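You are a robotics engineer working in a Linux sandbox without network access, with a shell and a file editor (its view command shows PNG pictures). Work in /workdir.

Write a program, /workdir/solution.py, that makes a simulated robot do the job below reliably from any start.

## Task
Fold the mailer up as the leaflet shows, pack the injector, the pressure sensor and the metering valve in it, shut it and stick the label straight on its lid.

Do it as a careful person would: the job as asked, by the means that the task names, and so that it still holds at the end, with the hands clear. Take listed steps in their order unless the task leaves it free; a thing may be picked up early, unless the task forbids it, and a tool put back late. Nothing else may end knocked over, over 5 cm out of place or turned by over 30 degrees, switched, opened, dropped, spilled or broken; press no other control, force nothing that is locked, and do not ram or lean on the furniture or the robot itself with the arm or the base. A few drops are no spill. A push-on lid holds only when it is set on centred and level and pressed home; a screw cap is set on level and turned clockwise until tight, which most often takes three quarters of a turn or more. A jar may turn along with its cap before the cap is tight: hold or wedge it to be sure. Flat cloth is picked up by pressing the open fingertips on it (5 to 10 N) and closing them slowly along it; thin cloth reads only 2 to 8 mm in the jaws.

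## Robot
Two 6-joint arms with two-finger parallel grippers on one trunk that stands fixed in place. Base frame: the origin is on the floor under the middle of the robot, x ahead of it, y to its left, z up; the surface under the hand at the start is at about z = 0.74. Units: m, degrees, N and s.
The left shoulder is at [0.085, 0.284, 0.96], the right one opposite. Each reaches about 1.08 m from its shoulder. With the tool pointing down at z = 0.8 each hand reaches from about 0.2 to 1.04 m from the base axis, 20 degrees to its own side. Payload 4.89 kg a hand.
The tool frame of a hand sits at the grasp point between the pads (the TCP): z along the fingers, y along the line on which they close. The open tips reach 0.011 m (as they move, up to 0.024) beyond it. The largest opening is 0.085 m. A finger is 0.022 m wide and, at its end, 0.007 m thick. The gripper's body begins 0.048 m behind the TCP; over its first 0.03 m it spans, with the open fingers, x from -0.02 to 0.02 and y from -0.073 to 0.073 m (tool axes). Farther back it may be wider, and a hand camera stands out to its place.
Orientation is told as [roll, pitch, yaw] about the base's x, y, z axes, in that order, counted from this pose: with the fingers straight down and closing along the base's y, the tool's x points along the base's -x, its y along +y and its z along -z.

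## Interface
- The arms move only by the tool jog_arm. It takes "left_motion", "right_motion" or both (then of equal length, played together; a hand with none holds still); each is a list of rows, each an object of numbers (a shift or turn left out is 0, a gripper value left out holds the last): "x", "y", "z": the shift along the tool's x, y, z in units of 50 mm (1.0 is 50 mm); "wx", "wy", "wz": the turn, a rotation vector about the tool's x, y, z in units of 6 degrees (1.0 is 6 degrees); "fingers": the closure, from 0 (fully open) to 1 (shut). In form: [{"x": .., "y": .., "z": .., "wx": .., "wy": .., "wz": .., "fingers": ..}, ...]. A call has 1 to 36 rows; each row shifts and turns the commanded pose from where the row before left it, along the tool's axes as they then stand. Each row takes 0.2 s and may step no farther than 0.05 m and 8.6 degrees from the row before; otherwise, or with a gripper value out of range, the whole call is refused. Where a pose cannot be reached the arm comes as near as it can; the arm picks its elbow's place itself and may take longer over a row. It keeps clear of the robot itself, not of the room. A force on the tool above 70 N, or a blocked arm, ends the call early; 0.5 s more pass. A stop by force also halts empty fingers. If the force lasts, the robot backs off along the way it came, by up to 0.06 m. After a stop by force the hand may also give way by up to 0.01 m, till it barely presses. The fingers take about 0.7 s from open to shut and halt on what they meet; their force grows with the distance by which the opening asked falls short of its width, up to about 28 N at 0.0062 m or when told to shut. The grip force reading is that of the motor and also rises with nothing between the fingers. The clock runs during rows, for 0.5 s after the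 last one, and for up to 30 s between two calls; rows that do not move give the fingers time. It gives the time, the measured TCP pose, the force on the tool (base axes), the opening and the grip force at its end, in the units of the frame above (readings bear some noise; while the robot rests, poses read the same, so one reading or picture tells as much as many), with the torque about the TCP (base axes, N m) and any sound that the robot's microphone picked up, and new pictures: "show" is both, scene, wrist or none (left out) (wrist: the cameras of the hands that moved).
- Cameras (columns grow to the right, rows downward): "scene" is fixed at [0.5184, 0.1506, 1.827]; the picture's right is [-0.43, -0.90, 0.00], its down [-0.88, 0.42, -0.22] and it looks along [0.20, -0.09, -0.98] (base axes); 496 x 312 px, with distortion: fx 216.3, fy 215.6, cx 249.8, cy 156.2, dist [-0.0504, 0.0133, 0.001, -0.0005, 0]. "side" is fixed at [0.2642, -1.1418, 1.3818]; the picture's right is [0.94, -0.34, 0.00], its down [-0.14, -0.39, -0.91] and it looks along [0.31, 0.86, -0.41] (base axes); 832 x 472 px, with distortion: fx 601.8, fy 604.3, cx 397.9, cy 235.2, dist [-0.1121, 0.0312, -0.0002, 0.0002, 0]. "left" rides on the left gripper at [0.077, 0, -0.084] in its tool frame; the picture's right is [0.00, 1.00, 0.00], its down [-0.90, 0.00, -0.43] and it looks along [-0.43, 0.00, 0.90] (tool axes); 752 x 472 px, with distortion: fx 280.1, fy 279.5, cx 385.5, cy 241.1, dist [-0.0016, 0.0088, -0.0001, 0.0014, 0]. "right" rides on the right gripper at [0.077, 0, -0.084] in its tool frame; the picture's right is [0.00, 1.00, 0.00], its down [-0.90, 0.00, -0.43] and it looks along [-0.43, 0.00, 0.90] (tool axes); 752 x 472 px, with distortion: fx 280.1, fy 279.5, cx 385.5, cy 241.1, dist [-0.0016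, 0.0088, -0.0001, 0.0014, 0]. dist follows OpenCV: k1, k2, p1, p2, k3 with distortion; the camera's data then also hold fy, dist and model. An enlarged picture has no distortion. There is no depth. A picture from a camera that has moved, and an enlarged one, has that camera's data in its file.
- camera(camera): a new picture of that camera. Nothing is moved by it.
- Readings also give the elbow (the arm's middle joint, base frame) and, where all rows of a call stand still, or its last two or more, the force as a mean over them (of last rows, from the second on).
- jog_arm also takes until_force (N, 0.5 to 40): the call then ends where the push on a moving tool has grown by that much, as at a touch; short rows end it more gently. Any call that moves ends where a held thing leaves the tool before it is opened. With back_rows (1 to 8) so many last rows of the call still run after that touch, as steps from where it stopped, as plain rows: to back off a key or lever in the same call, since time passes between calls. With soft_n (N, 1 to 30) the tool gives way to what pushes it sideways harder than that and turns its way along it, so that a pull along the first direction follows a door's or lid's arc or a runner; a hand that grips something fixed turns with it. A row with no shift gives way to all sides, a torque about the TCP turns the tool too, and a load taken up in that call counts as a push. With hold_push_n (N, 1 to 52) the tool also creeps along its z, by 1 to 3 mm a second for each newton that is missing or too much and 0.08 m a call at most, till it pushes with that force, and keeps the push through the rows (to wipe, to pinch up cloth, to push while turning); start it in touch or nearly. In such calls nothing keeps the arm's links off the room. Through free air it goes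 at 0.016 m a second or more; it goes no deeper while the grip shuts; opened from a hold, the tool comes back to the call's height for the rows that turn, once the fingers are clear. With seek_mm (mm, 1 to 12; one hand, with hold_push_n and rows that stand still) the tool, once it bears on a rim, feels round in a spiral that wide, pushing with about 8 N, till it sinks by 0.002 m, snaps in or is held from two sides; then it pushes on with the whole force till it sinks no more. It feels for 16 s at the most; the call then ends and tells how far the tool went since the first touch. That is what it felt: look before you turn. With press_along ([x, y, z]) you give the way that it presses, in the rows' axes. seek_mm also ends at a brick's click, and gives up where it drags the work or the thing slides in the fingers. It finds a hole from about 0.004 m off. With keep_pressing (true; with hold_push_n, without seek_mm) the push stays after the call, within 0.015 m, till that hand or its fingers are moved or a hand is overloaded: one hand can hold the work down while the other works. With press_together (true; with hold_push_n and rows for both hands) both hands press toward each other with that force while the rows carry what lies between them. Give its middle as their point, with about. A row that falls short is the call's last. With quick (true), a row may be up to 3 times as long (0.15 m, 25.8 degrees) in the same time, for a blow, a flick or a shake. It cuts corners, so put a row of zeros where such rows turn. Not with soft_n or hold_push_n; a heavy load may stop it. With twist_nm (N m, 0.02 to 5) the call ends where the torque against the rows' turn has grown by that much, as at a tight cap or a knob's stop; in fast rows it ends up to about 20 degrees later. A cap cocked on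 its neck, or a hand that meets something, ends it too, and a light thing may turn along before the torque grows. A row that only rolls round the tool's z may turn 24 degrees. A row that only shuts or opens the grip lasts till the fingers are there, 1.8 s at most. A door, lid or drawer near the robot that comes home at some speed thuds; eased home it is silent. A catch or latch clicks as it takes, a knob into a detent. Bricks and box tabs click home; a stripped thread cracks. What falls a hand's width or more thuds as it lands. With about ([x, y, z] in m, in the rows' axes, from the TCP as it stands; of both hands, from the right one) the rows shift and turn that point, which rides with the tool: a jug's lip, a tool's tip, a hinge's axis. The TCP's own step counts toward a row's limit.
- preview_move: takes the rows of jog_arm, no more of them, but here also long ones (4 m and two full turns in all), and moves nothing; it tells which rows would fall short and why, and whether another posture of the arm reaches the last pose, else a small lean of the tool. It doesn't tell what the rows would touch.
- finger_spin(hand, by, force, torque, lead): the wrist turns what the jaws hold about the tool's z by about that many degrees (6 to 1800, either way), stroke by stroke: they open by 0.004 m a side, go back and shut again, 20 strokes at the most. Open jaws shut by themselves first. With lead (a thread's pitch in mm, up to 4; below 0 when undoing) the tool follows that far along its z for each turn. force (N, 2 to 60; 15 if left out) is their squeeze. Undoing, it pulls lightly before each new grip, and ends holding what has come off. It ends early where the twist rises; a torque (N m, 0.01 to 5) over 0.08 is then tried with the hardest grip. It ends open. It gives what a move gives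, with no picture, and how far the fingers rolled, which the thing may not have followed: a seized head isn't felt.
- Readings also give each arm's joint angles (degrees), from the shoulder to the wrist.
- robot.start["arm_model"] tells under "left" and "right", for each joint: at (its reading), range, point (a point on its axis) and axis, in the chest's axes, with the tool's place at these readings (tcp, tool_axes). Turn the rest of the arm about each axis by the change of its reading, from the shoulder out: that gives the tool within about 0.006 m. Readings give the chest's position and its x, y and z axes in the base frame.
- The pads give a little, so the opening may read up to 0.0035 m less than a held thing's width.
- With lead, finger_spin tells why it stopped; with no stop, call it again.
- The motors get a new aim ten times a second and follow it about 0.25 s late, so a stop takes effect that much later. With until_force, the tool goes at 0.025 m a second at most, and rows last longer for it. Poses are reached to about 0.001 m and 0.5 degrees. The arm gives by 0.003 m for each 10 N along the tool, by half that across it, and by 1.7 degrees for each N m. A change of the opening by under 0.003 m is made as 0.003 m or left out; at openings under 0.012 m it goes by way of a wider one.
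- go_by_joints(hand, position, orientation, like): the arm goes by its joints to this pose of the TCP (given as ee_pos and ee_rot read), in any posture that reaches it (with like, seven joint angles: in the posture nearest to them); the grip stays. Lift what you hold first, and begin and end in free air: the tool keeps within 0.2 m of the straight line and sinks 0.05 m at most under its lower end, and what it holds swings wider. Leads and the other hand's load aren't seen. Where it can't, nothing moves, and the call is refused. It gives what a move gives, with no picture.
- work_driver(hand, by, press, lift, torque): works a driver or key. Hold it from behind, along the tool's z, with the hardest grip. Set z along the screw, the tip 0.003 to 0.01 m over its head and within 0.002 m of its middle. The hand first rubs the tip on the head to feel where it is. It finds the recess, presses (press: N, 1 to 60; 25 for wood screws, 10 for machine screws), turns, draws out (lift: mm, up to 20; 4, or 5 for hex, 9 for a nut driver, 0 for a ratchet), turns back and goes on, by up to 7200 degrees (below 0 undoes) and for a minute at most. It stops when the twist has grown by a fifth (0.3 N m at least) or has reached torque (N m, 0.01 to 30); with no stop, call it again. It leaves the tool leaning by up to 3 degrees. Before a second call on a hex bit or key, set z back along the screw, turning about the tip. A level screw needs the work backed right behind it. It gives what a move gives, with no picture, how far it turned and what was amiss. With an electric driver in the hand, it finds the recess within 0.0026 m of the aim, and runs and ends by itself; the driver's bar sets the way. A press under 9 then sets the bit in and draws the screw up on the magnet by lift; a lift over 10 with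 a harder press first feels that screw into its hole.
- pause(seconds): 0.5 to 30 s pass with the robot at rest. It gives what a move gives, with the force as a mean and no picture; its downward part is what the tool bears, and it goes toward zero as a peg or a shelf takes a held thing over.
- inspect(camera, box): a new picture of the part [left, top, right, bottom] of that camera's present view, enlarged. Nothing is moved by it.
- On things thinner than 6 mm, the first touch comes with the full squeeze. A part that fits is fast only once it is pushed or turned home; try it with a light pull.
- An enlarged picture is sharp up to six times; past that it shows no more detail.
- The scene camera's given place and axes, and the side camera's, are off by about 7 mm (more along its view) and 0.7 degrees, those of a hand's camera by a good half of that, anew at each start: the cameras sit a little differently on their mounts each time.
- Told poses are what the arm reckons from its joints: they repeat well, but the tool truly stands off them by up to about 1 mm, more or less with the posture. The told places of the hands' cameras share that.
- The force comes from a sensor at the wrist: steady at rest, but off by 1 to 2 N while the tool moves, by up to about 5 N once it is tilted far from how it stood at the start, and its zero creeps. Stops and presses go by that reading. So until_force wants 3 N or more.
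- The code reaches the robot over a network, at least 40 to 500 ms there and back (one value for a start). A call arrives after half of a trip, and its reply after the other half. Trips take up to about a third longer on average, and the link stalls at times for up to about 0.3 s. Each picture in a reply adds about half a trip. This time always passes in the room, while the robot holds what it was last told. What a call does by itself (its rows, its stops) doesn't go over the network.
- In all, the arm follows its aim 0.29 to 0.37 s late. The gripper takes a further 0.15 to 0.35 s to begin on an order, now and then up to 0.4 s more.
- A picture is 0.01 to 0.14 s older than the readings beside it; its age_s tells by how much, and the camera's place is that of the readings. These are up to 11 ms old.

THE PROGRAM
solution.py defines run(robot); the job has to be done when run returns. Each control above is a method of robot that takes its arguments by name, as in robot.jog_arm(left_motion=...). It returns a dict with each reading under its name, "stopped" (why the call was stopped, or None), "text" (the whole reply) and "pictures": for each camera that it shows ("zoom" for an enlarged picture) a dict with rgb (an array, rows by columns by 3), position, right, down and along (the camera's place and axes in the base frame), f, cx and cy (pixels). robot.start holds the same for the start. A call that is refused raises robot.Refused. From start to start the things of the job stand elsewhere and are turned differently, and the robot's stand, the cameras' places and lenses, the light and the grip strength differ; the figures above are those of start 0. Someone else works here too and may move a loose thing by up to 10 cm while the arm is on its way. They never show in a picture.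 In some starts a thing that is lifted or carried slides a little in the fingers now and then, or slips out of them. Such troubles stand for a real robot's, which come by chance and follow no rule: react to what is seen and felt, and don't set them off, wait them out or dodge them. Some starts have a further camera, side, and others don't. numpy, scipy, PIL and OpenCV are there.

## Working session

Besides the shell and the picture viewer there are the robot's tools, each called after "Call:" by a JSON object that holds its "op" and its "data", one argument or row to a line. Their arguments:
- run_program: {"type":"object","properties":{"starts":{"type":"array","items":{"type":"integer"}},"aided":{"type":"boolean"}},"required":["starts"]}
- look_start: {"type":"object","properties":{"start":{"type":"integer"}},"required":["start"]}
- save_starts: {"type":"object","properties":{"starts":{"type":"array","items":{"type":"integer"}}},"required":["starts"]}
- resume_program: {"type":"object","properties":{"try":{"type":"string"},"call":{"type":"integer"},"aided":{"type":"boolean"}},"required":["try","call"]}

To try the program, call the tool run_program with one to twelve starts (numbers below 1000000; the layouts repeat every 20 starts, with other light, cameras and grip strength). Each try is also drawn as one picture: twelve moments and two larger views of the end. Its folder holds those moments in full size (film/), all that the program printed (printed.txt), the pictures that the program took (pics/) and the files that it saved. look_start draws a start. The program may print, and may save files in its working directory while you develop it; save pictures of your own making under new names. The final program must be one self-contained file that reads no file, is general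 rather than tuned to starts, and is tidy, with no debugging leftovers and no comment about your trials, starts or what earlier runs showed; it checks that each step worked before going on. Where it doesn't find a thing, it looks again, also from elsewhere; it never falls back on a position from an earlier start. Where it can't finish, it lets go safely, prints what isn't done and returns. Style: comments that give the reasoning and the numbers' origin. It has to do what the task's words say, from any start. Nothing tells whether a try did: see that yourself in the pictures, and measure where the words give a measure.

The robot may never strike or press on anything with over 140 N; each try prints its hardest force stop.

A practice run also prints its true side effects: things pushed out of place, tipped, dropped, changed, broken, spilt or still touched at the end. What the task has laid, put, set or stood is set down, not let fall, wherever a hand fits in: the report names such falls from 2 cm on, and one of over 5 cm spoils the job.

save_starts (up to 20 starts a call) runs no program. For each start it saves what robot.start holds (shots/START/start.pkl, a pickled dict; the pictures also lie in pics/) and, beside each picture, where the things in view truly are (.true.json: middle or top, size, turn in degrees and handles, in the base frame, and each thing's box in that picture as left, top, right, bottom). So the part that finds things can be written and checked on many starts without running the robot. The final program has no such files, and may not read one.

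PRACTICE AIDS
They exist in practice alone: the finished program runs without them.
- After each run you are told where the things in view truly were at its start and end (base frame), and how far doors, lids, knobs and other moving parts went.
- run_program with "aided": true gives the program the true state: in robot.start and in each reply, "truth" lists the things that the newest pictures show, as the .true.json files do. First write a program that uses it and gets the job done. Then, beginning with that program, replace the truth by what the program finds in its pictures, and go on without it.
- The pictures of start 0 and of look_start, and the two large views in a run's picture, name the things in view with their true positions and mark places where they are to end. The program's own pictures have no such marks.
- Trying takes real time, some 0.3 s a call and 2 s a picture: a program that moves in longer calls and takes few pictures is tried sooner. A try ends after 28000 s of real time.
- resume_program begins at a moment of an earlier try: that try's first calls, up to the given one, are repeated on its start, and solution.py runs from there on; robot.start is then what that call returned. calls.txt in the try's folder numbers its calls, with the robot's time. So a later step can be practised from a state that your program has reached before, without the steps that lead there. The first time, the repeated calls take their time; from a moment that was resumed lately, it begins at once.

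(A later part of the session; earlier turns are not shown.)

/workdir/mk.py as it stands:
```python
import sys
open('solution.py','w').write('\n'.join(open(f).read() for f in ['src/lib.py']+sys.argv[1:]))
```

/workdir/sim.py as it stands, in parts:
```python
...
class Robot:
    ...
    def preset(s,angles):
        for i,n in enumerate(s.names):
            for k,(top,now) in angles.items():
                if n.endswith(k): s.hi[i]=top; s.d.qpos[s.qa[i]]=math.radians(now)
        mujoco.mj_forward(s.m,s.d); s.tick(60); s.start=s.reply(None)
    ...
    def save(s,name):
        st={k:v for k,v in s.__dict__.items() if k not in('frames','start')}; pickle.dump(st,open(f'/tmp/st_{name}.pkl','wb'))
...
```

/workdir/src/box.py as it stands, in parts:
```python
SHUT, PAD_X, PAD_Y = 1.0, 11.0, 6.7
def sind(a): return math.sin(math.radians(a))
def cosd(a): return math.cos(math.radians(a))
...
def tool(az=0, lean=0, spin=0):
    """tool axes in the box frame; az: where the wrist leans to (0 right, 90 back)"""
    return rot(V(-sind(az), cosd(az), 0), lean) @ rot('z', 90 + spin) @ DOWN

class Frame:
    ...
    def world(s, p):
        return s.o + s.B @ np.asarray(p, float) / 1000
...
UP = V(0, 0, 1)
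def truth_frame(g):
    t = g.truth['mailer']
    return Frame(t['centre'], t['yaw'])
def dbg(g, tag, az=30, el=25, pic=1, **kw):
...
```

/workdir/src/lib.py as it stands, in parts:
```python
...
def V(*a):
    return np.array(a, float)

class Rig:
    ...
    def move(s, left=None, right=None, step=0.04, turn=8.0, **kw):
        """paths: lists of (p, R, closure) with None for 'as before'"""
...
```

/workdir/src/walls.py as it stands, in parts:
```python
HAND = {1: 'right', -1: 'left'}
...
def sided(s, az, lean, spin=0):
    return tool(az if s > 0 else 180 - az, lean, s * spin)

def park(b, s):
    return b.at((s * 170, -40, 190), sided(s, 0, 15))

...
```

View /workdir/v/sheet.png

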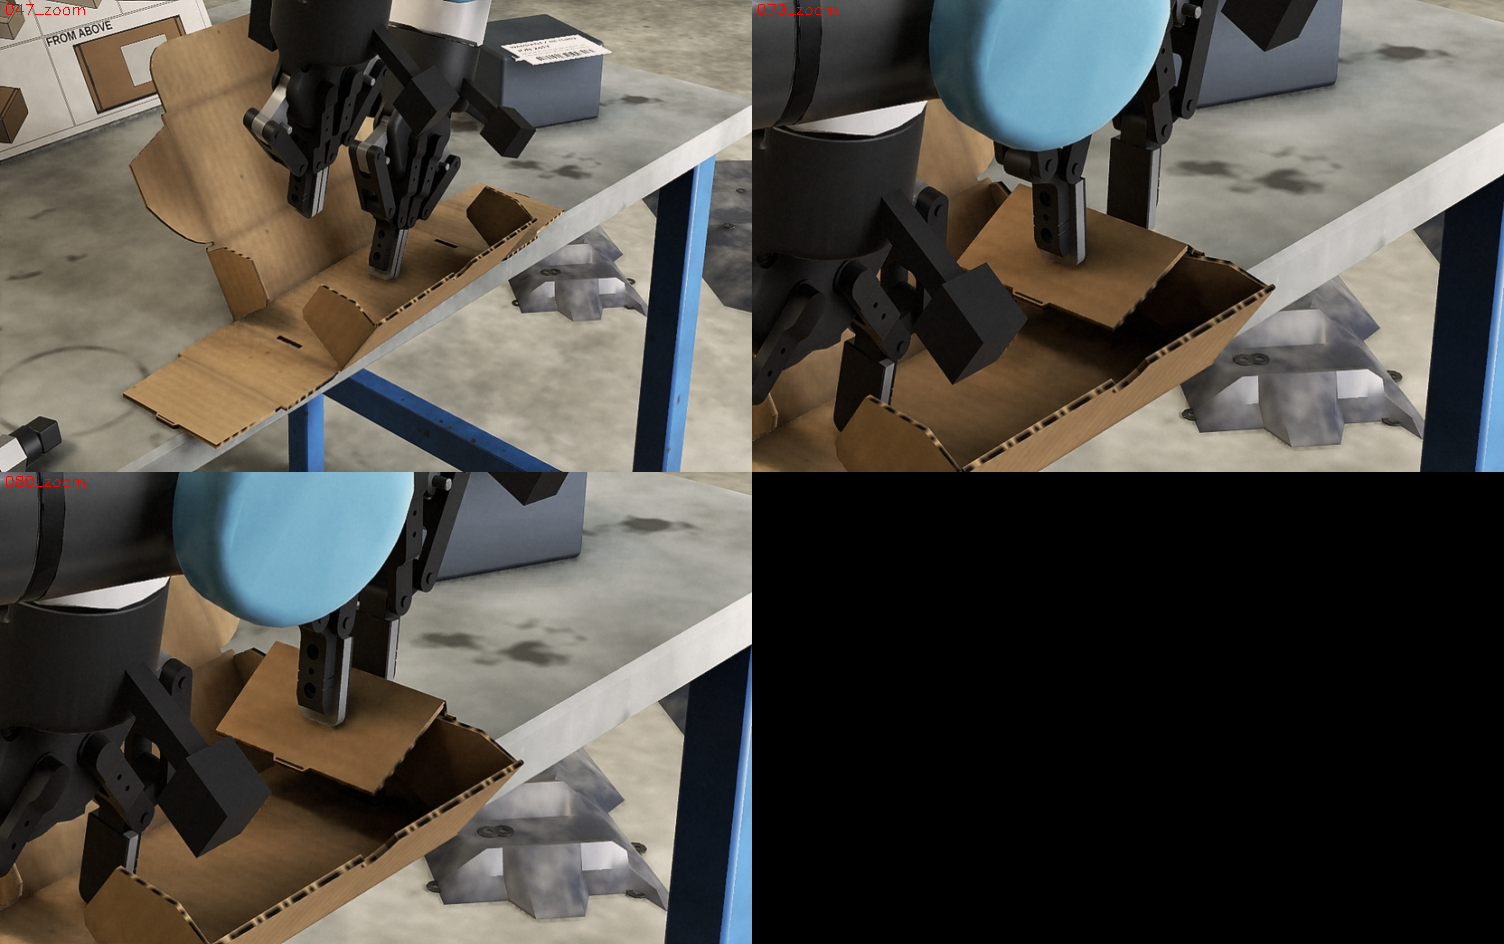

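View /workdir/runs/019_start14/film.png

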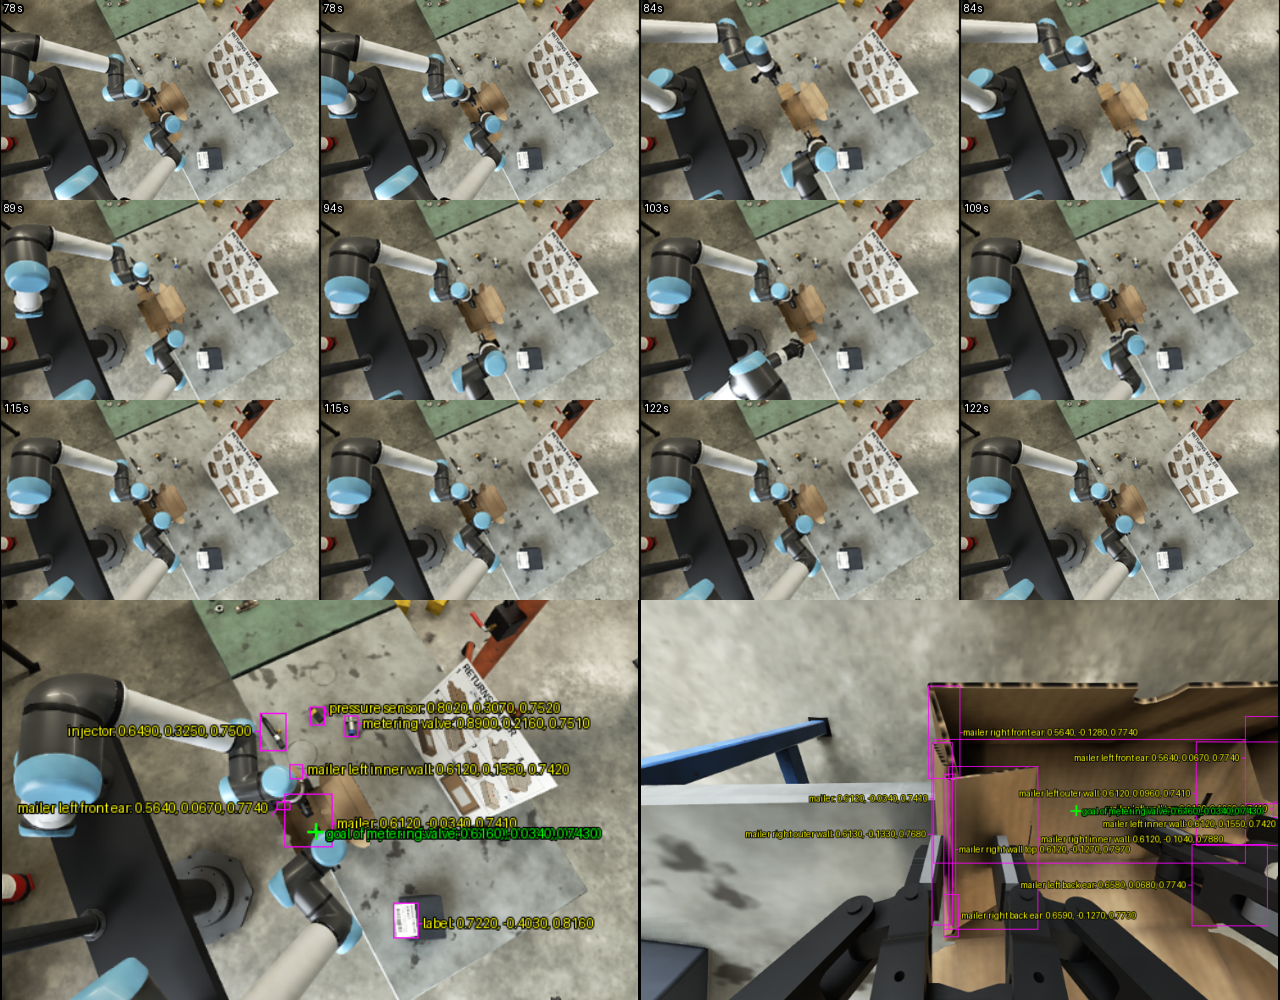

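```bash
cd /workdir
sed -n 30,50p runs/019_start14/calls.txt | cut -c1-160; sed -n 1,200p sim.py
```

```text
30 71.1 s jog_arm
31 76.1 s jog_arm
32 77.6 s jog_arm
33 77.8 s inspect
34 78.0 s camera
35 79.7 s jog_arm
36 81.3 s jog_arm
37 83.8 s jog_arm
38 85.9 s jog_arm
39 87.5 s jog_arm
40 89.2 s jog_arm
41 90.8 s jog_arm
42 92.2 s jog_arm
43 94.3 s jog_arm
44 95.7 s jog_arm
45 97.6 s jog_arm
46 102.5 s jog_arm
47 107.3 s jog_arm
48 109.0 s jog_arm
49 110.2 s jog_arm
50 111.7 s jog_arm
"""My own rough model of the blank and two floating grippers, with the robot's call interface."""
import sys, math, time, pickle, numpy as np, mujoco, cv2
from scipy.spatial.transform import Rotation as Rot
import kin
T=2.9
def mirror(p): return [(-a,b) for a,b in p]
EAR=[(100.2,52.3),(141,52.3),(144.5,56),(144.5,83.5),(119,99.5),(100.2,100.5)]
WING=[(91.5,102.5),(103,104),(112,110),(122,121),(135.5,142),(135.5,171),(91.5,187)]
PAN={ # name: parent, pivot(u,v), axis, polygon, crease length
 'front wall':('base',(0,-49.2),(-1,0),[(-100.2,-49.2),(100.2,-49.2),(100.2,-101.8),(-100.2,-101.8)],200),
 'back wall':('base',(0,49.2),(1,0),[(-100.2,49.2),(100.2,49.2),(100.2,101.8),(-100.2,101.8)],200),
 'lid':('back wall',(0,101.8),(1,0),[(-91.5,101.8),(91.5,101.8),(91.5,196),(-91.5,196)],183),
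 'tuck flap':('lid',(0,196),(1,0),[(-87,196),(87,196),(87,222),(81,236),(66,242),(-66,242),(-81,236),(-87,222)],174)}
for s,n in ((1,'right'),(-1,'left')):
    m=(lambda p:p) if s>0 else mirror
    PAN[n+' front ear']=('front wall',(s*100.2,-75),(0,-s),m([(a,-b) for a,b in EAR]),48)
    PAN[n+' back ear']=('back wall',(s*100.2,75),(0,-s),m(EAR),48)
    PAN[n+' lid wing']=('lid',(s*91.5,145),(0,-s),m(WING),85)
    PAN[n+' outer wall']=('base',(s*103.6,0),(0,-s),m([(103.6,-46),(125,-50.7),(156.7,-50.7),(156.7,50.7),(125,50.7),(103.6,46)]),99)
    PAN[n+' wall top']=(n+' outer wall',(s*156.7,0),(0,-s),m([(156.7,-46.7),(163.3,-46.7),(163.3,46.7),(156.7,46.7)]),93)
    PAN[n+' inner wall']=(n+' wall top',(s*163.3,0),(0,-s),m([(163.3,-46.5),(214.3,-43.5),(214.3,43.5),(163.3,46.5)]),93)
BASE=[(-103.6,-49.2),(103.6,-49.2),(103.6,49.2),(-103.6,49.2)]
def f(a): return ' '.join(f'{x:.6g}' for x in np.ravel(a))
def ext(g): 
    y=37-(85.4-g*1000)/2; return (10.5+math.sqrt(57.5**2-y*y)-44)/1000
def build(edge,o,yaw,mu,parts):
    assets=[]
    def body(n):
        if n=='base': piv=(0,0); poly=BASE; head=f'<body name="base" pos="{o[0]} {o[1]} {0.74+T/2000}" euler="0 0 {yaw}"><joint type="free" name="base" armature="0.0002" damping="0.0005"/>'
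        else:
            par,piv,ax,poly,L=PAN[n]; pp=(0,0) if par=='base' else PAN[par][1]
            head=f'<body name="{n}" pos="{(piv[0]-pp[0])/1000} {(piv[1]-pp[1])/1000} 0"><joint name="{n}" axis="{ax[0]} {ax[1]} 0" range="-22 180" solreflimit="0.004 1" stiffness="{1.1*L/200}" damping="{0.012*L/200}" armature="{4e-5}" frictionloss="{0.028*L/200}" solreffriction="0.003 1" solimpfriction="0.99 0.999 0.001"/>'
        assets.append(f'<mesh name="{n}" vertex="{f([[(a-piv[0])/1000,(b-piv[1])/1000,z*T/2000] for a,b in poly for z in (-1,1)])}"/>')
        return head+f'<geom name="{n}" type="mesh" mesh="{n}" density="165" friction="0.37" rgba="0.75 0.58 0.36 1"/>'+''.join(body(k) for k,v in PAN.items() if v[0]==n)+'</body>'
    box=body('base'); hands=''; eq=''; act=''
    for h,c in (('left','0.3 0.35 0.6 1'),('right','0.6 0.3 0.3 1')):
        G=f'friction="{mu}" priority="1" contype="{2 if h=="left" else 4}" conaffinity="{5 if h=="left" else 3}" rgba="{c}" mass="0"'
        hands+=f'<body name="{h}_m" mocap="true"/><body name="{h}" gravcomp="1"><freejoint name="{h}"/><inertial pos="0 0 0" mass="2" diaginertia="0.02 0.02 0.02"/>'
        hands+=f'<geom name="{h} palm" type="box" size="0.013 0.03 0.025" pos="0 0 -0.076" {G}/><geom name="{h} base" type="cylinder" size="0.0385 0.024" pos="0 0 -0.124" {G}/><geom name="{h} wrist" type="cylinder" size="0.042 0.065" pos="0 0 -0.212" {G}/>'
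        hands+=f'<geom name="{h} camera" type="box" size="0.013 0.013 0.013" pos="0.079 0 -0.095" euler="0 -25 0" {G}/><geom name="{h} stalk" type="box" size="0.02 0.005 0.005" pos="0.052 0 -0.11" euler="0 -30 0" {G}/><geom name="{h} extra" type="box" size="0.012 0.018 0.018" pos="-0.043 0 -0.102" {G}/>'
        for s in (1,-1):
            hands+=f'<geom name="{h} knuckle{s}" type="box" size="0.0195 0.0055 0.034" {G}/><geom name="{h} coupler{s}" type="box" size="0.011 0.0055 0.03" {G}/><geom name="{h} driver{s}" type="box" size="0.011 0.007 0.022" {G}/>'
            assets.append(f'<mesh name="{h}fol{s}" vertex="{f([[x,s*y/1000,-z/1000] for x in (-0.0075,0.0075) for y,z in ((6.5,6),(10.5,6),(13,12),(30,44),(31,50),(25,53),(2,46),(2,38))])}"/>')
            hands+=f'<body name="{h}f{s}" gravcomp="1"><inertial pos="0 0 0" mass="0.1" diaginertia="1e-4 1e-4 1e-4"/><joint name="{h}y{s}" type="slide" axis="0 {s} 0" range="0 0.0427" damping="150" armature="0.5"/><joint name="{h}z{s}" type="slide" axis="0 0 1" stiffness="200000" damping="600" armature="1"/><geom name="{h} pad{s}" type="box" size="0.011 0.0034 0.01875" pos="0 {s*0.0034} -0.01875" {G}/><geom name="{h} follower{s}" type="mesh" mesh="{h}fol{s}" {G}/></body>'
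            act+=f'<position name="{h}{s}" joint="{h}y{s}" kp="9000" forcerange="-28 28"/>'
        hands+='</body>'
        eq+=f'<joint joint1="{h}y1" joint2="{h}y-1" solref="0.003 1"/>'
    eq+=''.join(f'<connect name="{n}tab" body1="{n} inner wall" body2="base" anchor="{s*0.0531} 0 0" active="false" solref="0.004 1"/>' for s,n in ((1,'right'),(-1,'left')))
    loose=''.join(f'<body name="p{i}" pos="0.3 {0.3*i} -1"><freejoint/><geom type="box" size="{f(sz)}" mass="{ms}" friction="0.5" rgba="0.2 0.2 0.2 1"/></body>' for i,(sz,ms) in enumerate(parts))
    return f'''<mujoco><option timestep="0.001" integrator="implicitfast" cone="elliptic" impratio="10"><flag midphase="disable" multiccd="enable"/></option>
<default><geom solref="0.004 1" solimp="0.95 0.99 0.001"/></default><asset>{''.join(assets)}</asset>
<worldbody><geom name="table" type="box" size="0.35 0.6 0.015" pos="{edge+0.35} 0 0.725" friction="0.37" rgba="0.75 0.77 0.75 1"/><geom type="plane" size="3 3 1" pos="0 0 -1.05" group="4"/>{box}{hands}{loose}</worldbody><equality>{eq}</equality><actuator>{act}</actuator></mujoco>'''
class Refused(Exception): pass
class Robot:
    Refused=Refused
    def __init__(s,edge=0.55,o=(0.57,0),yaw=-90,keep=0.55,mu=0.45,noise=0.0,seed=0,quiet=False):
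        s.m=m=mujoco.MjModel.from_xml_string(build(edge,o,yaw,mu,[((0.072,0.011,0.011),0.25),((0.03,0.011,0.011),0.08),((0.033,0.011,0.011),0.12)])); s.d=d=mujoco.MjData(m)
        s.keep=keep; s.edge=edge; s.rng=np.random.default_rng(seed); s.noise=noise; s.quiet=quiet
        s.names=list(PAN); s.j=np.array([m.joint(n).id for n in s.names]); s.qa=m.jnt_qposadr[s.j]; s.len=np.array([PAN[n][4] for n in s.names])/200
        s.hi=np.zeros(len(s.j)); s.lo=np.zeros(len(s.j))
        s.H=('left','right'); s.cmd={'left':[np.array([0.6,0.3,1.0]),kin.DOWN.copy()],'right':[np.array([0.6,-0.25,1.0]),kin.DOWN.copy()]}
        s.aim={h:[s.cmd[h][0].copy(),s.cmd[h][1].copy()] for h in s.H}; s.bias={h:s.rng.normal(0,noise*0.7,3) for h in s.H}; s.err={h:np.zeros(3) for h in s.H}
        s.want={h:0.0854 for h in s.H}; s.gaim={h:0.0854 for h in s.H}; s.keepp={}; s.q={h:None for h in s.H}; s.sounds=[]; s.hits={}; s.frames=[]
        s.b={h:m.body(h).id for h in s.H}; s.ja={h:(m.joint(h).qposadr[0],m.joint(h).dofadr[0]) for h in s.H}
        s.fy={h:m.joint(h+'y1').qposadr[0] for h in s.H}; s.fz={h:[m.joint(f'{h}z{k}').qposadr[0] for k in (1,-1)] for h in s.H}
        s.lastgap={h:-1 for h in s.H}
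        for h in s.H:
            a,b=s.ja[h]; d.qpos[a:a+3]=s.cmd[h][0]; d.qpos[a+3:a+7]=Rot.from_matrix(s.cmd[h][1]).as_quat(scalar_first=True)
            m.dof_damping[b:b+3]=260; m.dof_damping[b+3:b+6]=1.6
            for k in (1,-1): d.qpos[m.joint(f'{h}y{k}').qposadr[0]]=0.0427; d.qpos[m.joint(f'{h}z{k}').qposadr[0]]=ext(0.0854)
        s.F={h:np.zeros(3) for h in s.H}
        mujoco.mj_forward(m,d); s.tick(20); s.start=s.reply(None)
    def links(s,h):
        g=2*s.d.qpos[s.fy[h]]
        for a in s.fz[h]: s.m.qpos_spring[a]=ext(g)
        if abs(g-s.lastgap[h])<2e-4: return
        s.lastgap[h]=g; e=ext(g)*1000; g*=1000; a=0.8*(1-g/85.4)
        D=(30.6+31.5*math.cos(a)+4.1*math.sin(a),54.9+31.5*math.sin(a)-4.1*math.cos(a)-139)
        for k in (1,-1):
            for n,p,q in (('knuckle',(13.2,-78),(g/2+7.5,e-44.5)),('coupler',D,(g/2+25.5,e-51)),('driver',(30.6,-84),D)):
                i=s.m.geom(f'{h} {n}{k}').id; s.m.geom_sameframe[i]=0; s.m.geom_pos[i]=[0,k*(p[0]+q[0])/2000,(p[1]+q[1])/2000]
                t=math.atan2(-k*(q[0]-p[0]),q[1]-p[1]); s.m.geom_quat[i]=[math.cos(t/2),math.sin(t/2),0,0]
    def tick(s,n):
        m,d=s.m,s.d
        for _ in range(n):
            q=np.degrees(d.qpos[s.qa]); s.hi=np.maximum(s.hi,q); s.lo=np.minimum(s.lo,q)
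            rest=s.keep*(np.maximum(s.hi-8.4,0)+np.minimum(s.lo+8.4,0)); w=np.maximum(np.maximum(s.hi,-s.lo),8.4)
            kk=np.maximum(0.2,0.135/np.radians(w-s.keep*(w-8.4))); m.jnt_stiffness[s.j]=s.len*kk; m.qpos_spring[s.qa]=np.radians(rest)-np.clip(rest/10,-1,1)*0.028/kk
            for i,h in enumerate(s.H):
                s.gaim[h]+=np.clip(s.want[h]-s.gaim[h],-0.0006,0.0006); d.ctrl[2*i:2*i+2]=s.gaim[h]/2-(0.003 if s.gaim[h]<1e-4 else 0); s.links(h)
                b=s.b[h]; R=d.xmat[b].reshape(3,3); e=s.aim[h][0]+s.bias[h]+s.err[h]-d.xpos[b]; E=s.aim[h][1]@R.T
                d.xfrc_applied[b,:3]=5000*e-2200*R[:,2]*(e@R[:,2]); d.xfrc_applied[b,3:]=17*np.array([E[2,1]-E[1,2],E[0,2]-E[2,0],E[1,0]-E[0,1]])
            mujoco.mj_step(m,d,5)
            for h in s.H: s.F[h]=0.9*s.F[h]+0.1*(260*d.qvel[s.ja[h][1]:s.ja[h][1]+3]-d.xfrc_applied[s.b[h],:3])
        for n,k in (('right',1),('left',-1)):
            e=m.equality(n+'tab').id
            if not d.eq_active[e] and d.qpos[m.joint(n+' inner wall').qposadr[0]]>1:
                a=d.body(n+' inner wall'); b=d.body('base'); p=b.xmat.reshape(3,3).T@(a.xpos+a.xmat.reshape(3,3)@[k*0.0531,0,0]-b.xpos)
                if np.linalg.norm(p-[k*0.097,0,0])<0.0012: m.eq_data[e,3:6]=[k*0.097,0,0]; d.eq_active[e]=1; s.sounds.append('a click')
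        F={h:np.zeros(3) for h in s.H}; c6=np.zeros(6)
        for i in range(d.ncon):
            c=d.contact[i]; r=[m.body_rootid[m.geom_bodyid[g]] for g in c.geom]
            for h in s.H:
                if s.b[h] in r:
                    mujoco.mj_contactForce(m,d,i,c6); fw=c.frame.reshape(3,3).T@c6[:3]; F[h]+=fw if r[1]==s.b[h] else -fw
                    k=r.index(s.b[h]); a,b=m.geom(c.geom[k]).name,m.geom(c.geom[1-k]).name
                    if c6[0]>0.15: key=(a.rstrip('-1'),b); s.hits[key]=max(s.hits.get(key,0),c6[0])
    def pose(s,h): return s.d.xpos[s.b[h]]-s.bias[h], s.d.xmat[s.b[h]].reshape(3,3).copy()
    def truth(s):
        b=s.d.body('base'); R=b.xmat.reshape(3,3)
        out=[dict(name='mailer',centre=np.round(b.xpos,4).tolist(),yaw=round(math.degrees(math.atan2(R[1,0],R[0,0])),1),tilt=round(math.degrees(math.acos(min(1,R[2,2])))))]
        out+=[dict(name='mailer '+n,now=round(math.degrees(s.d.qpos[a]),1),pivot=s.d.body(n).xpos.tolist(),axis=s.d.xaxis[j].tolist()) for n,a,j in zip(s.names,s.qa,s.j)]
        return out
    def reply(s,stopped):
        r=dict(stopped=stopped,clock=round(s.d.time,1),text=('sound: '+', '.join(s.sounds)) if s.sounds else 'clock',truth=s.truth(),pictures={}); s.sounds=[]
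        for h in s.H:
            p,R=s.pose(h); r[h+'_ee_pos']=np.round(p,4).tolist(); r[h+'_ee_rot']=np.round(kin.to_rpy(R),1).tolist()
            r[h+'_contact_force']=np.round(s.F[h],1).tolist(); r[h+'_finger_gap']=round(2*s.d.qpos[s.fy[h]],4); r[h+'_ft_torque']=[0,0,0]
        return r
    def reach(s,h):
        q,e=kin.ik(h,*s.cmd[h],s.q[h],25); s.q[h]=q
        if (e>2e-3 or q[2]<12) and not s.quiet: print(f'   !! {h} reach e={e:.3f} q={np.round(q)} at {np.round(s.cmd[h][0],3)}')
    def jog_arm(s,left_motion=None,right_motion=None,until_force=None,hold_push_n=None,press_along=None,keep_pressing=False,show=None,**kw):
        rows={h:r for h,r in zip(s.H,(left_motion,right_motion)) if r}; n=len(next(iter(rows.values()))); assert n<=36 and not kw,kw
        F0={h:s.F[h].copy() for h in s.H}; stopped=None
        for h in rows: s.keepp.pop(h,None)
        def creep(h,N,ax):
            a=s.cmd[h][1]@ax; dd=a*np.clip((N+s.F[h]@a)*0.0015,-0.03,0.03)*0.05; s.cmd[h][0]=s.cmd[h][0]+dd; s.aim[h][0]=s.aim[h][0]+dd
        ax=np.array(press_along if press_along is not None else [0,0,1.0]); ax=ax/np.linalg.norm(ax)
        for i in range(n+1):
            st={}; k=4
            for h in rows:
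                w=rows[h][i] if i<n else {}
                dp=np.array([w.get(a,0) for a in 'xyz'])*0.05; rv=np.array([w.get('w'+a,0) for a in 'xyz'])*6
                assert np.linalg.norm(dp)<=0.0501 and (np.linalg.norm(rv)<=8.6 or (abs(rv[2])<=24 and np.hypot(*rv[:2])<1e-6)),(dp,rv)
                st[h]=(s.cmd[h][1]@dp,np.radians(rv))
                if np.linalg.norm(dp)>1e-4: s.err[h]=0.6*s.err[h]+0.8*s.rng.normal(0,s.noise*0.5,3)
                if 'fingers' in w:
                    s.want[h]=0.0854*(1-w['fingers'])
                    if not dp.any() and not rv.any(): k=max(k,int(abs(s.want[h]-s.gaim[h])/0.006)+5)
                if until_force: k=max(k,math.ceil(np.linalg.norm(dp)/0.025/0.05))
            if i==n: k=10
            for j in range(k):
                for h,(dp,rv) in st.items():
                    dR=Rot.from_rotvec(rv/k/2).as_matrix() if rv.any() else None
                    st[h]=(dp,rv); s.cmd[h][0]=s.cmd[h][0]+dp/k
                    if dR is not None: s.cmd[h][1]=s.cmd[h][1]@dR@dR
                    if hold_push_n: creep(h,hold_push_n,ax)
                for h,(N,a) in s.keepp.items(): creep(h,N,a)
                for h in s.H: s.aim[h]=[s.cmd[h][0].copy(),s.cmd[h][1].copy()]
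                s.tick(10)
                for h in s.H:
                    if np.linalg.norm(s.F[h])>70: stopped=f'stopped in row {i+1} ({h} hand): the force on the tool passed its limit'
                    if until_force and h in rows and i<n and np.linalg.norm(s.F[h]-F0[h])>until_force: stopped=f'stopped in row {i+1} ({h} hand): the force on the tool changed by as much as was asked'
                if stopped: break
            if stopped:
                for h in rows: s.cmd[h]=list(s.pose(h)); s.cmd[h][0]=s.cmd[h][0]-s.err[h]; s.aim[h]=[s.cmd[h][0].copy(),s.cmd[h][1].copy()]
                s.tick(100); break
            if i%6==5 or i==n-1:
                for h in rows: s.reach(h)
        if keep_pressing and not stopped:
            for h in rows: s.keepp[h]=(hold_push_n,ax)
        return s.reply(stopped)
    def pause(s,seconds): s.tick(int(seconds*200)); return s.reply(None)
    def camera(s,camera): return s.reply(None)
    def inspect(s,camera,box): return s.reply(None)
    def preset(s,angles):
        for i,n in enumerate(s.names):
            for k,(top,now) in angles.items():
                if n.endswith(k): s.hi[i]=top; s.d.qpos[s.qa[i]]=math.radians(now)
        mujoco.mj_forward(s.m,s.d); s.tick(60); s.start=s.reply(None)
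    def load(s):
        b=s.d.body('base'); R=b.xmat.reshape(3,3)
        for i,p in enumerate(((0,0.02,0.014),(-0.04,-0.02,0.014),(0.04,-0.02,0.014))):
            a=s.m.jnt_qposadr[s.m.body(f'p{i}').jntadr[0]]; s.d.qpos[a:a+3]=b.xpos+R@p; s.d.qpos[a+3:a+7]=b.xquat
    def contacts(s):
        sh=lambda n:''.join(w[0] for w in n.split()) if ' ' in n else n
        if s.hits and not s.quiet: print('      ',', '.join(f'{a[0].upper()}{a.split()[1]}>{sh(b)} {v:.1f}' for (a,b),v in s.hits.items()))
        s.hits={}
    def view(s,az,el,at=None,span=0.5,W=420,Hh=300):
        m,d=s.m,s.d; b=d.body('base'); c=b.xpos+[0.02,0,0.05] if at is None else b.xpos+b.xmat.reshape(3,3)@np.array(at)/1000
        a,e=math.radians(az),math.radians(el); fw=np.array([math.cos(a)*math.cos(e),math.sin(a)*math.cos(e),-math.sin(e)]); rt=np.array([math.sin(a),-math.cos(a),0]); dn=np.cross(fw,rt)
        x,y=np.meshgrid((np.arange(W)-W/2)/W*span,(np.arange(Hh)-Hh/2)/W*span); v=(fw*1.2+x[...,None]*rt+y[...,None]*dn).reshape(-1,3); v/=np.linalg.norm(v,axis=1)[:,None]
        m.bvh_aabb[:,3:]=np.maximum(m.bvh_aabb[:,3:],0.4); n=len(v); gid=np.zeros(n,np.int32); dist=np.zeros(n); nor=np.zeros(n*3)
        mujoco.mj_multiRay(m,d,c-fw*1.2,v.ravel(),np.array([1,1,1,0,0,0],np.uint8),1,-1,gid,dist,nor,n,10)
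        L=np.array([-0.4,0.3,0.85]); sh=0.55+0.45*(nor.reshape(-1,3)@L)
        im=np.where(gid[:,None]>=0,m.geom_rgba[gid,:3]*sh[:,None].clip(0.2,1)*1.15,1).reshape(Hh,W,3); g=gid.reshape(Hh,W)
        im[1:][g[1:]!=g[:-1]]*=0.5; im[:,1:][g[:,1:]!=g[:,:-1]]*=0.5
        return (im.clip(0,1)[...,::-1]*255).astype(np.uint8).copy()
    def shot(s,tag,az=30,el=25,**kw):
        if s.quiet: return
        im=s.view(az,el,**kw); cv2.putText(im,tag,(4,14),0,0.5,(0,0,200),1); s.frames.append(im)
    def film(s,path='v/sim.png'):
        fr=s.frames[-12:]
        if not fr: return
        while len(fr)%3: fr.append(fr[0]*0)
        cv2.imwrite(path,np.vstack([np.hstack(fr[i:i+3]) for i in range(0,len(fr),3)]))
    def save(s,name):
        st={k:v for k,v in s.__dict__.items() if k not in('frames','start')}; pickle.dump(st,open(f'/tmp/st_{name}.pkl','wb'))
    def restore(s,name):
```

```bash
cd /workdir; cat src/r3.py; cat > src/roll.py <<'E'

def brace(g, b, s, force=30):
    h = HAND[s]
    def at(a, down, lean):
        v, z = 49.2 + 38.4 * cosd(a) - 38 * sind(a), 1.45 + 38.4 * sind(a) + 38 * cosd(a)
        return b.at((s * 100.2, 0.3 * lean, z - down), tool(-90, lean), 2 * (v - PAD_Y))
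    g.move(**{h: [at(55, -60, 0), at(55, -6, 0)]})
    g.move(**{h: [at(55, 5, 0)]}, step=0.004); dbg(g, 'on ears', 60, 20, at=(s * 100, 0, 50), span=0.3)
    g.move(**{h: [at(a, 5, max(0, (a - 70) * 0.45)) for a in range(57, 93, 2)]})
    g.move(**{h: [()] * 5}, hold_push_n=force, press_along=(g.cmd[h][1].T @ -UP).tolist(), keep_pressing=True)
    dbg(g, 'braced', 60, 20, pic=2, at=(s * 100, 0, 50), span=0.3)

def flap_point(s, outer, bend, rho, v=0):
    """point on the outside face of the inner end wall, and that face's normal"""
    d = lambda a: V(s * cosd(a), 0, sind(a))
    n = -d(outer + bend + 90)
    return V(s * 103.6, v, 1.45) + 53.1 * d(outer) + 6.6 * d(outer + bend / 2) + rho * d(outer + bend) + 1.45 * n, n

def roll(g, b, s, edge):
    h = HAND[s]
    view = dict(az=10 * s, el=15, at=(s * 100, 0, 50), span=0.3)
    def at(outer, bend, rho, v, az, lean, gap=0):
        p, n = flap_point(s, outer, bend, rho, v)
        return b.at(p, sided(s, az, lean), gap, on=n, finger=V(-s, 0, 0) if gap else None)
    T = sided(s, -90, 58)
    u = s * 192
    edge = (edge - b.world((u, 0, 0))[0]) * 1000 / b.B[0, 1]
    g.move(**{h: [b.at((u, -120, 110), T), b.at((u, -100, -20), T), b.at((u, edge - 12, -20), T), b.at((u, edge - 12, 0), T), b.at((u - s * 2, edge - 14, 20), T)]}); dbg(g, 'under', pic=0, **view)
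    g.move(**{h: [at(35, 0, 30, -26, -80, 58), at(50, 0, 30, -28, -60, 56), at(65, 0, 32, -26, -40, 50), at(80, 0, 36, -14, -20, 42), at(91, 10, 38, 0, 0, 32), at(92, 35, 38, 0, 0, 25)]}); dbg(g, 'up', **view)
    def jaws(u, z, gap, lean):
        """inner finger's pad face ends at (u, z)"""
        T = sided(s, 0, lean)
        return b.at(V(s * u, 0, z) + T[:, 1] * np.sign(T[0, 1]) * s * gap / 2, T, gap)
    g.move(**{h: [jaws(74, 84, 0, 22), jaws(74, 84, 56, 22), (), ()]}); dbg(g, 'opened', **view)
    g.move(**{h: [jaws(64, 72, 56, 20), jaws(60, 58, 54, 18)]}); dbg(g, 'bent', **view)
    g.move(**{h: [jaws(62, 46, 48, 10), jaws(64, 36, 43, 0)]}); dbg(g, 'down', pic=2, **view)
    for gap, z in ((34, 28), (24, 22), (14, 20)):
        g.move(**{h: [jaws(106.5 - gap, z, gap, 0), (), ()]}); dbg(g, f'gap {gap}', **view)
    g.move(**{h: [jaws(100.3, 20, 0, 0), (), ()]}); dbg(g, 'pinch', pic=2, **view)
    g.move(**{h: [jaws(90, 20, 20, 0), (), (), jaws(90, 80, 20, 0)]}); dbg(g, 'let go', pic=2, **view)
E
cat > src/r3.py <<'E'

def run(robot):
    robot.preset({'front wall': (146, 60), 'back wall': (146, 62), 'ear': (172, 90)})
    g = Rig(robot)
    b = truth_frame(g)
    g.move(right=[park(b, 1)], left=[park(b, -1)])
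    brace(g, b, -1)
    b = truth_frame(g)
    roll(g, b, 1, EDGE)
    save(g, 'pinch')
EDGE = 0.603
E
python3 mk.py src/box.py src/walls.py src/roll.py src/r3.py; time python3 sim.py - "edge=0.603,o=(0.612,-0.03),yaw=-90"
```

```text
def run(robot):
    robot.preset({'front wall': (136, 54), 'back wall': (136, 59), 'ear': (EARMAX, 88)})
    g = Rig(robot)
    b = truth_frame(g)
    hold(g, b, -1, 100); dbg(g, 'held', pic=0)
    roll(g, truth_frame(g), 1, 0.603)
    save(g, 'pinch')
EARMAX = 172
[on ears] t=4 fw=62 bw=62 rfe=89 rbe=89 lfe=89 lbe=89 (0.612 -0.030 -90.0 t0) L F[0, 0, 0] e0 g67 R F[0, 0, 0] e0 g-2
[braced] t=10 fw=64 bw=62 rfe=89 rbe=89 lfe=89 lbe=89 (0.612 -0.030 -89.9 t0) L F[2, 0, 27] e30 g8 R F[0, 0, 0] e0 g-2
       Lpad>base 9.9, Lpad>low 9.3
[under] t=14 fw=65 bw=61 rfe=88 rbe=88 row=22 rwt=3 riw=2 lfe=88 lbe=88 (0.618 -0.029 -86.2 t0) L F[1, 0, 30] e30 g8 R F[0, 0, -1] e0 g-2
       Lpad>base 20.5, Lpad>low 12.6, Rpad>riw 1.2, Rfollower>riw 1.5
[up] t=17 fw=65 bw=61 rfe=92 rbe=92 row=91 rwt=24 riw=11 lfe=88 lbe=88 (0.626 -0.028 -81.8 t0) L F[1, 0, 30] e30 g8 R F[0, -1, 1] e1 g-2
       Lpad>base 19.6, Rpad>riw 1.8, Lpad>low 12.9, Rfollower>riw 1.5
[opened] t=19 fw=65 bw=61 rfe=94 rbe=93 row=92 rwt=34 riw=15 lfe=88 lbe=88 (0.627 -0.027 -81.3 t0) L F[0, 1, 30] e30 g8 R F[0, -1, 2] e1 g56
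       Lpad>base 10.9, Rpad>riw 2.7, Lpad>low 10.1
[bent] t=20 fw=65 bw=61 rfe=90 rbe=90 row=87 rwt=70 riw=22 lfe=88 lbe=88 (0.628 -0.027 -80.7 t0) L F[0, 0, 30] e30 g8 R F[0, 0, 2] e1 g54
       Lpad>base 10.5, Rpad>riw 2.5, Lpad>low 9.7
[down] t=21 fw=65 bw=61 rfe=95 rbe=94 row=90 rwt=77 riw=46 lfe=88 lbe=88 (0.628 -0.027 -80.9 t0) L F[0, 1, 30] e30 g8 R F[0, -2, 2] e1 g44
       Lpad>base 10.8, Rpad>riw 3.3, Lpad>low 9.7, Rpad>row 4.7
[gap 34] t=22 fw=65 bw=60 rfe=93 rbe=92 row=90 rwt=75 riw=67 lfe=87 lbe=87 (0.627 -0.027 -81.1 t0) L F[0, 1, 30] e30 g8 R F[0, -2, 0] e0 g35
       Lpad>base 10.9, Rpad>row 8.6, Rpad>riw 3.5, Lpad>low 9.4
[gap 24] t=23 fw=65 bw=61 rfe=91 rbe=91 row=90 rwt=76 riw=85 lfe=87 lbe=87 (0.627 -0.027 -81.2 t0) L F[0, 2, 30] e30 g8 R F[0, -2, 0] e0 g25
       Lpad>base 10.5, Rpad>row 12.4, Rpad>riw 3.5, Lpad>low 9.2
[gap 14] t=24 fw=65 bw=61 rfe=90 rbe=90 row=90 rwt=76 riw=100 lfe=87 lbe=87 (0.627 -0.027 -81.4 t0) L F[0, 2, 30] e30 g8 R F[0, -1, -1] e0 g15
       Lpad>base 17.0, Rpad>row 13.0, Rpad>riw 3.4, Lpad>low 11.9
[pinch] t=25 fw=65 bw=61 rfe=89 rbe=89 row=90 rwt=66 riw=114 lfe=87 lbe=87 (0.626 -0.027 -82.0 t0) L F[1, 2, 30] e30 g8 R F[-3, -3, 1] e1 g10
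       Lpad>base 18.5, Rpad>row 29.7, Rpad>riw 23.9, Lpad>low 12.4
[let go] t=26 fw=65 bw=61 rfe=88 rbe=88 row=45 rwt=39 riw=58 lfe=87 lbe=87 (0.627 -0.027 -81.3 t0) L F[0, 1, 30] e30 g8 R F[0, 0, 0] e0 g20
       Lpad>base 16.6, Rpad>row 14.9, Rpad>riw 12.3, Lpad>low 12.0, Rpad>rwt 2.7
sim 27 s in 4 s
real	0m4.824s
user	0m4.788s
sys	0m0.123s
```

View /workdir/v/sim.png

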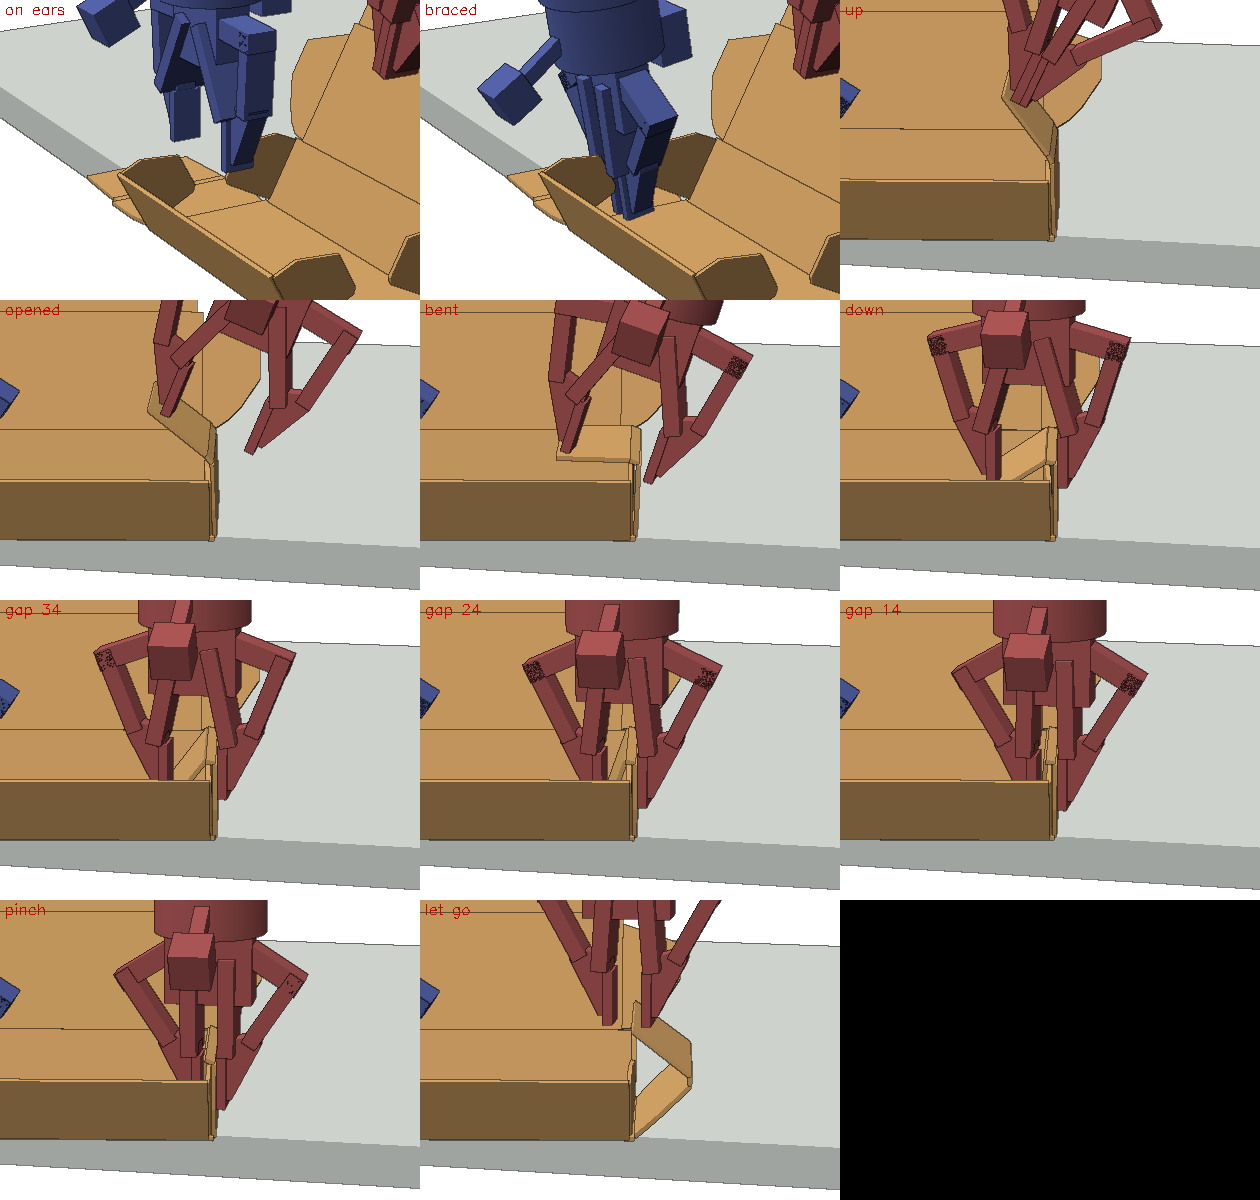

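```bash
cd /workdir; sed -i 's/z - down), tool(-90, lean), 2/z - down), tool(-90, lean, 90 * s), 2/' src/roll.py; python3 mk.py src/box.py src/walls.py src/roll.py src/r3.py; time python3 sim.py - "edge=0.603,o=(0.612,-0.03),yaw=-90"
```

```text
[on ears] t=6 fw=63 bw=63 rfe=89 rbe=89 lfe=89 lbe=89 (0.612 -0.030 -90.0 t0) L F[0, 0, 10] e3 g67 R F[0, 0, 0] e0 g-2
       Lpad>lfe 4.8, Lpad>lbe 5.6
[braced] t=12 fw=92 bw=91 lid=-4 rfe=89 rbe=88 lfe=88 lbe=88 (0.610 -0.030 -90.9 t0) L F[-1, 1, 30] e3 g6 R F[0, 0, 0] e0 g-2
       Lpad>lfe 19.8, Lpad>lbe 20.2, Ldriver>lid 1.1, Ldriver>llw 0.3
[under] t=16 fw=92 bw=91 lid=-4 rfe=88 rbe=88 row=9 rwt=2 lfe=90 lbe=92 low=6 (0.614 -0.030 -88.9 t6) L F[0, 2, 30] e3 g6 R F[0, 0, -1] e0 g-2
       Lpad>lfe 20.3, Ldriver>lid 1.2, Lpad>lbe 21.2, Ldriver>llw 2.0, Rpad>riw 1.3, Rfollower>riw 1.3
[up] t=19 fw=93 bw=92 lid=-6 rfe=90 rbe=90 rlw=-2 row=91 rwt=9 lfe=102 lbe=109 low=13 (0.622 -0.018 -84.0 t12) L F[1, 7, 30] e5 g6 R F[-2, -19, 7] e6 g-2
       Lpad>lfe 20.1, Ldriver>lid 1.7, Ldriver>llw 0.8, Lpad>lbe 21.6, Rfollower>riw 2.0, Rpad>rwt 29.0
[opened] t=21 fw=76 bw=73 rfe=90 rbe=90 row=44 rwt=2 lfe=90 lbe=90 low=4 (0.626 0.093 -93.7 t0) L F[0, 0, 0] e21 g8 R F[0, 0, 0] e0 g56
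       Lpad>lfe 21.4, Ldriver>lid 1.6, Lpad>lbe 15.8, Rpad>rwt 22.7, Rcoupler>riw 0.2, Rfollower>riw 0.3
[bent] t=22 fw=75 bw=68 rfe=90 rbe=90 row=48 rwt=2 lfe=90 lbe=90 low=3 (0.627 0.097 -94.0 t0) L F[1, 0, 28] e30 g7 R F[0, 0, 0] e0 g54
       Lpad>base 15.2, Rfollower>riw 2.1
[down] t=23 fw=75 bw=62 rfe=90 rbe=90 row=60 rwt=3 riw=2 lfe=90 lbe=90 low=3 (0.627 0.097 -94.1 t0) L F[1, 0, 30] e30 g7 R F[0, -1, 0] e0 g43
       Lpad>base 16.6, Rfollower>riw 2.2, Rcoupler>riw 1.5
[gap 34] t=24 fw=74 bw=62 rfe=89 rbe=89 row=57 rwt=3 riw=2 lfe=90 lbe=90 low=3 (0.627 0.097 -94.4 t0) L F[1, 0, 30] e30 g7 R F[0, -1, 0] e0 g34
       Lpad>base 16.4, Rcoupler>riw 1.5
[gap 24] t=25 fw=74 bw=62 rfe=89 rbe=89 row=52 rwt=2 riw=2 lfe=89 lbe=89 low=3 (0.627 0.097 -94.5 t0) L F[1, 0, 30] e30 g7 R F[0, -1, 0] e0 g24
       Lpad>base 16.8, Rcoupler>riw 2.3
[gap 14] t=26 fw=73 bw=62 rfe=89 rbe=89 row=44 rwt=2 lfe=89 lbe=89 low=3 (0.628 0.097 -94.8 t0) L F[1, 0, 30] e30 g7 R F[0, 0, 0] e0 g14
       Lpad>base 23.4, Rcoupler>riw 2.2
[pinch] t=27 fw=73 bw=62 rfe=89 rbe=89 row=42 rwt=2 lfe=89 lbe=89 low=3 (0.628 0.096 -95.0 t0) L F[1, 0, 30] e30 g7 R F[0, 0, 0] e0 g-2
       Lpad>base 22.1
[let go] t=28 fw=72 bw=62 rfe=89 rbe=89 row=42 lfe=89 lbe=89 low=3 (0.628 0.096 -95.3 t0) L F[1, 0, 30] e30 g7 R F[0, 0, 0] e0 g20
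       Lpad>base 21.2, Rcoupler>riw 6.9
sim 29 s in 4 s
real	0m4.748s
user	0m4.747s
sys	0m0.097s
```

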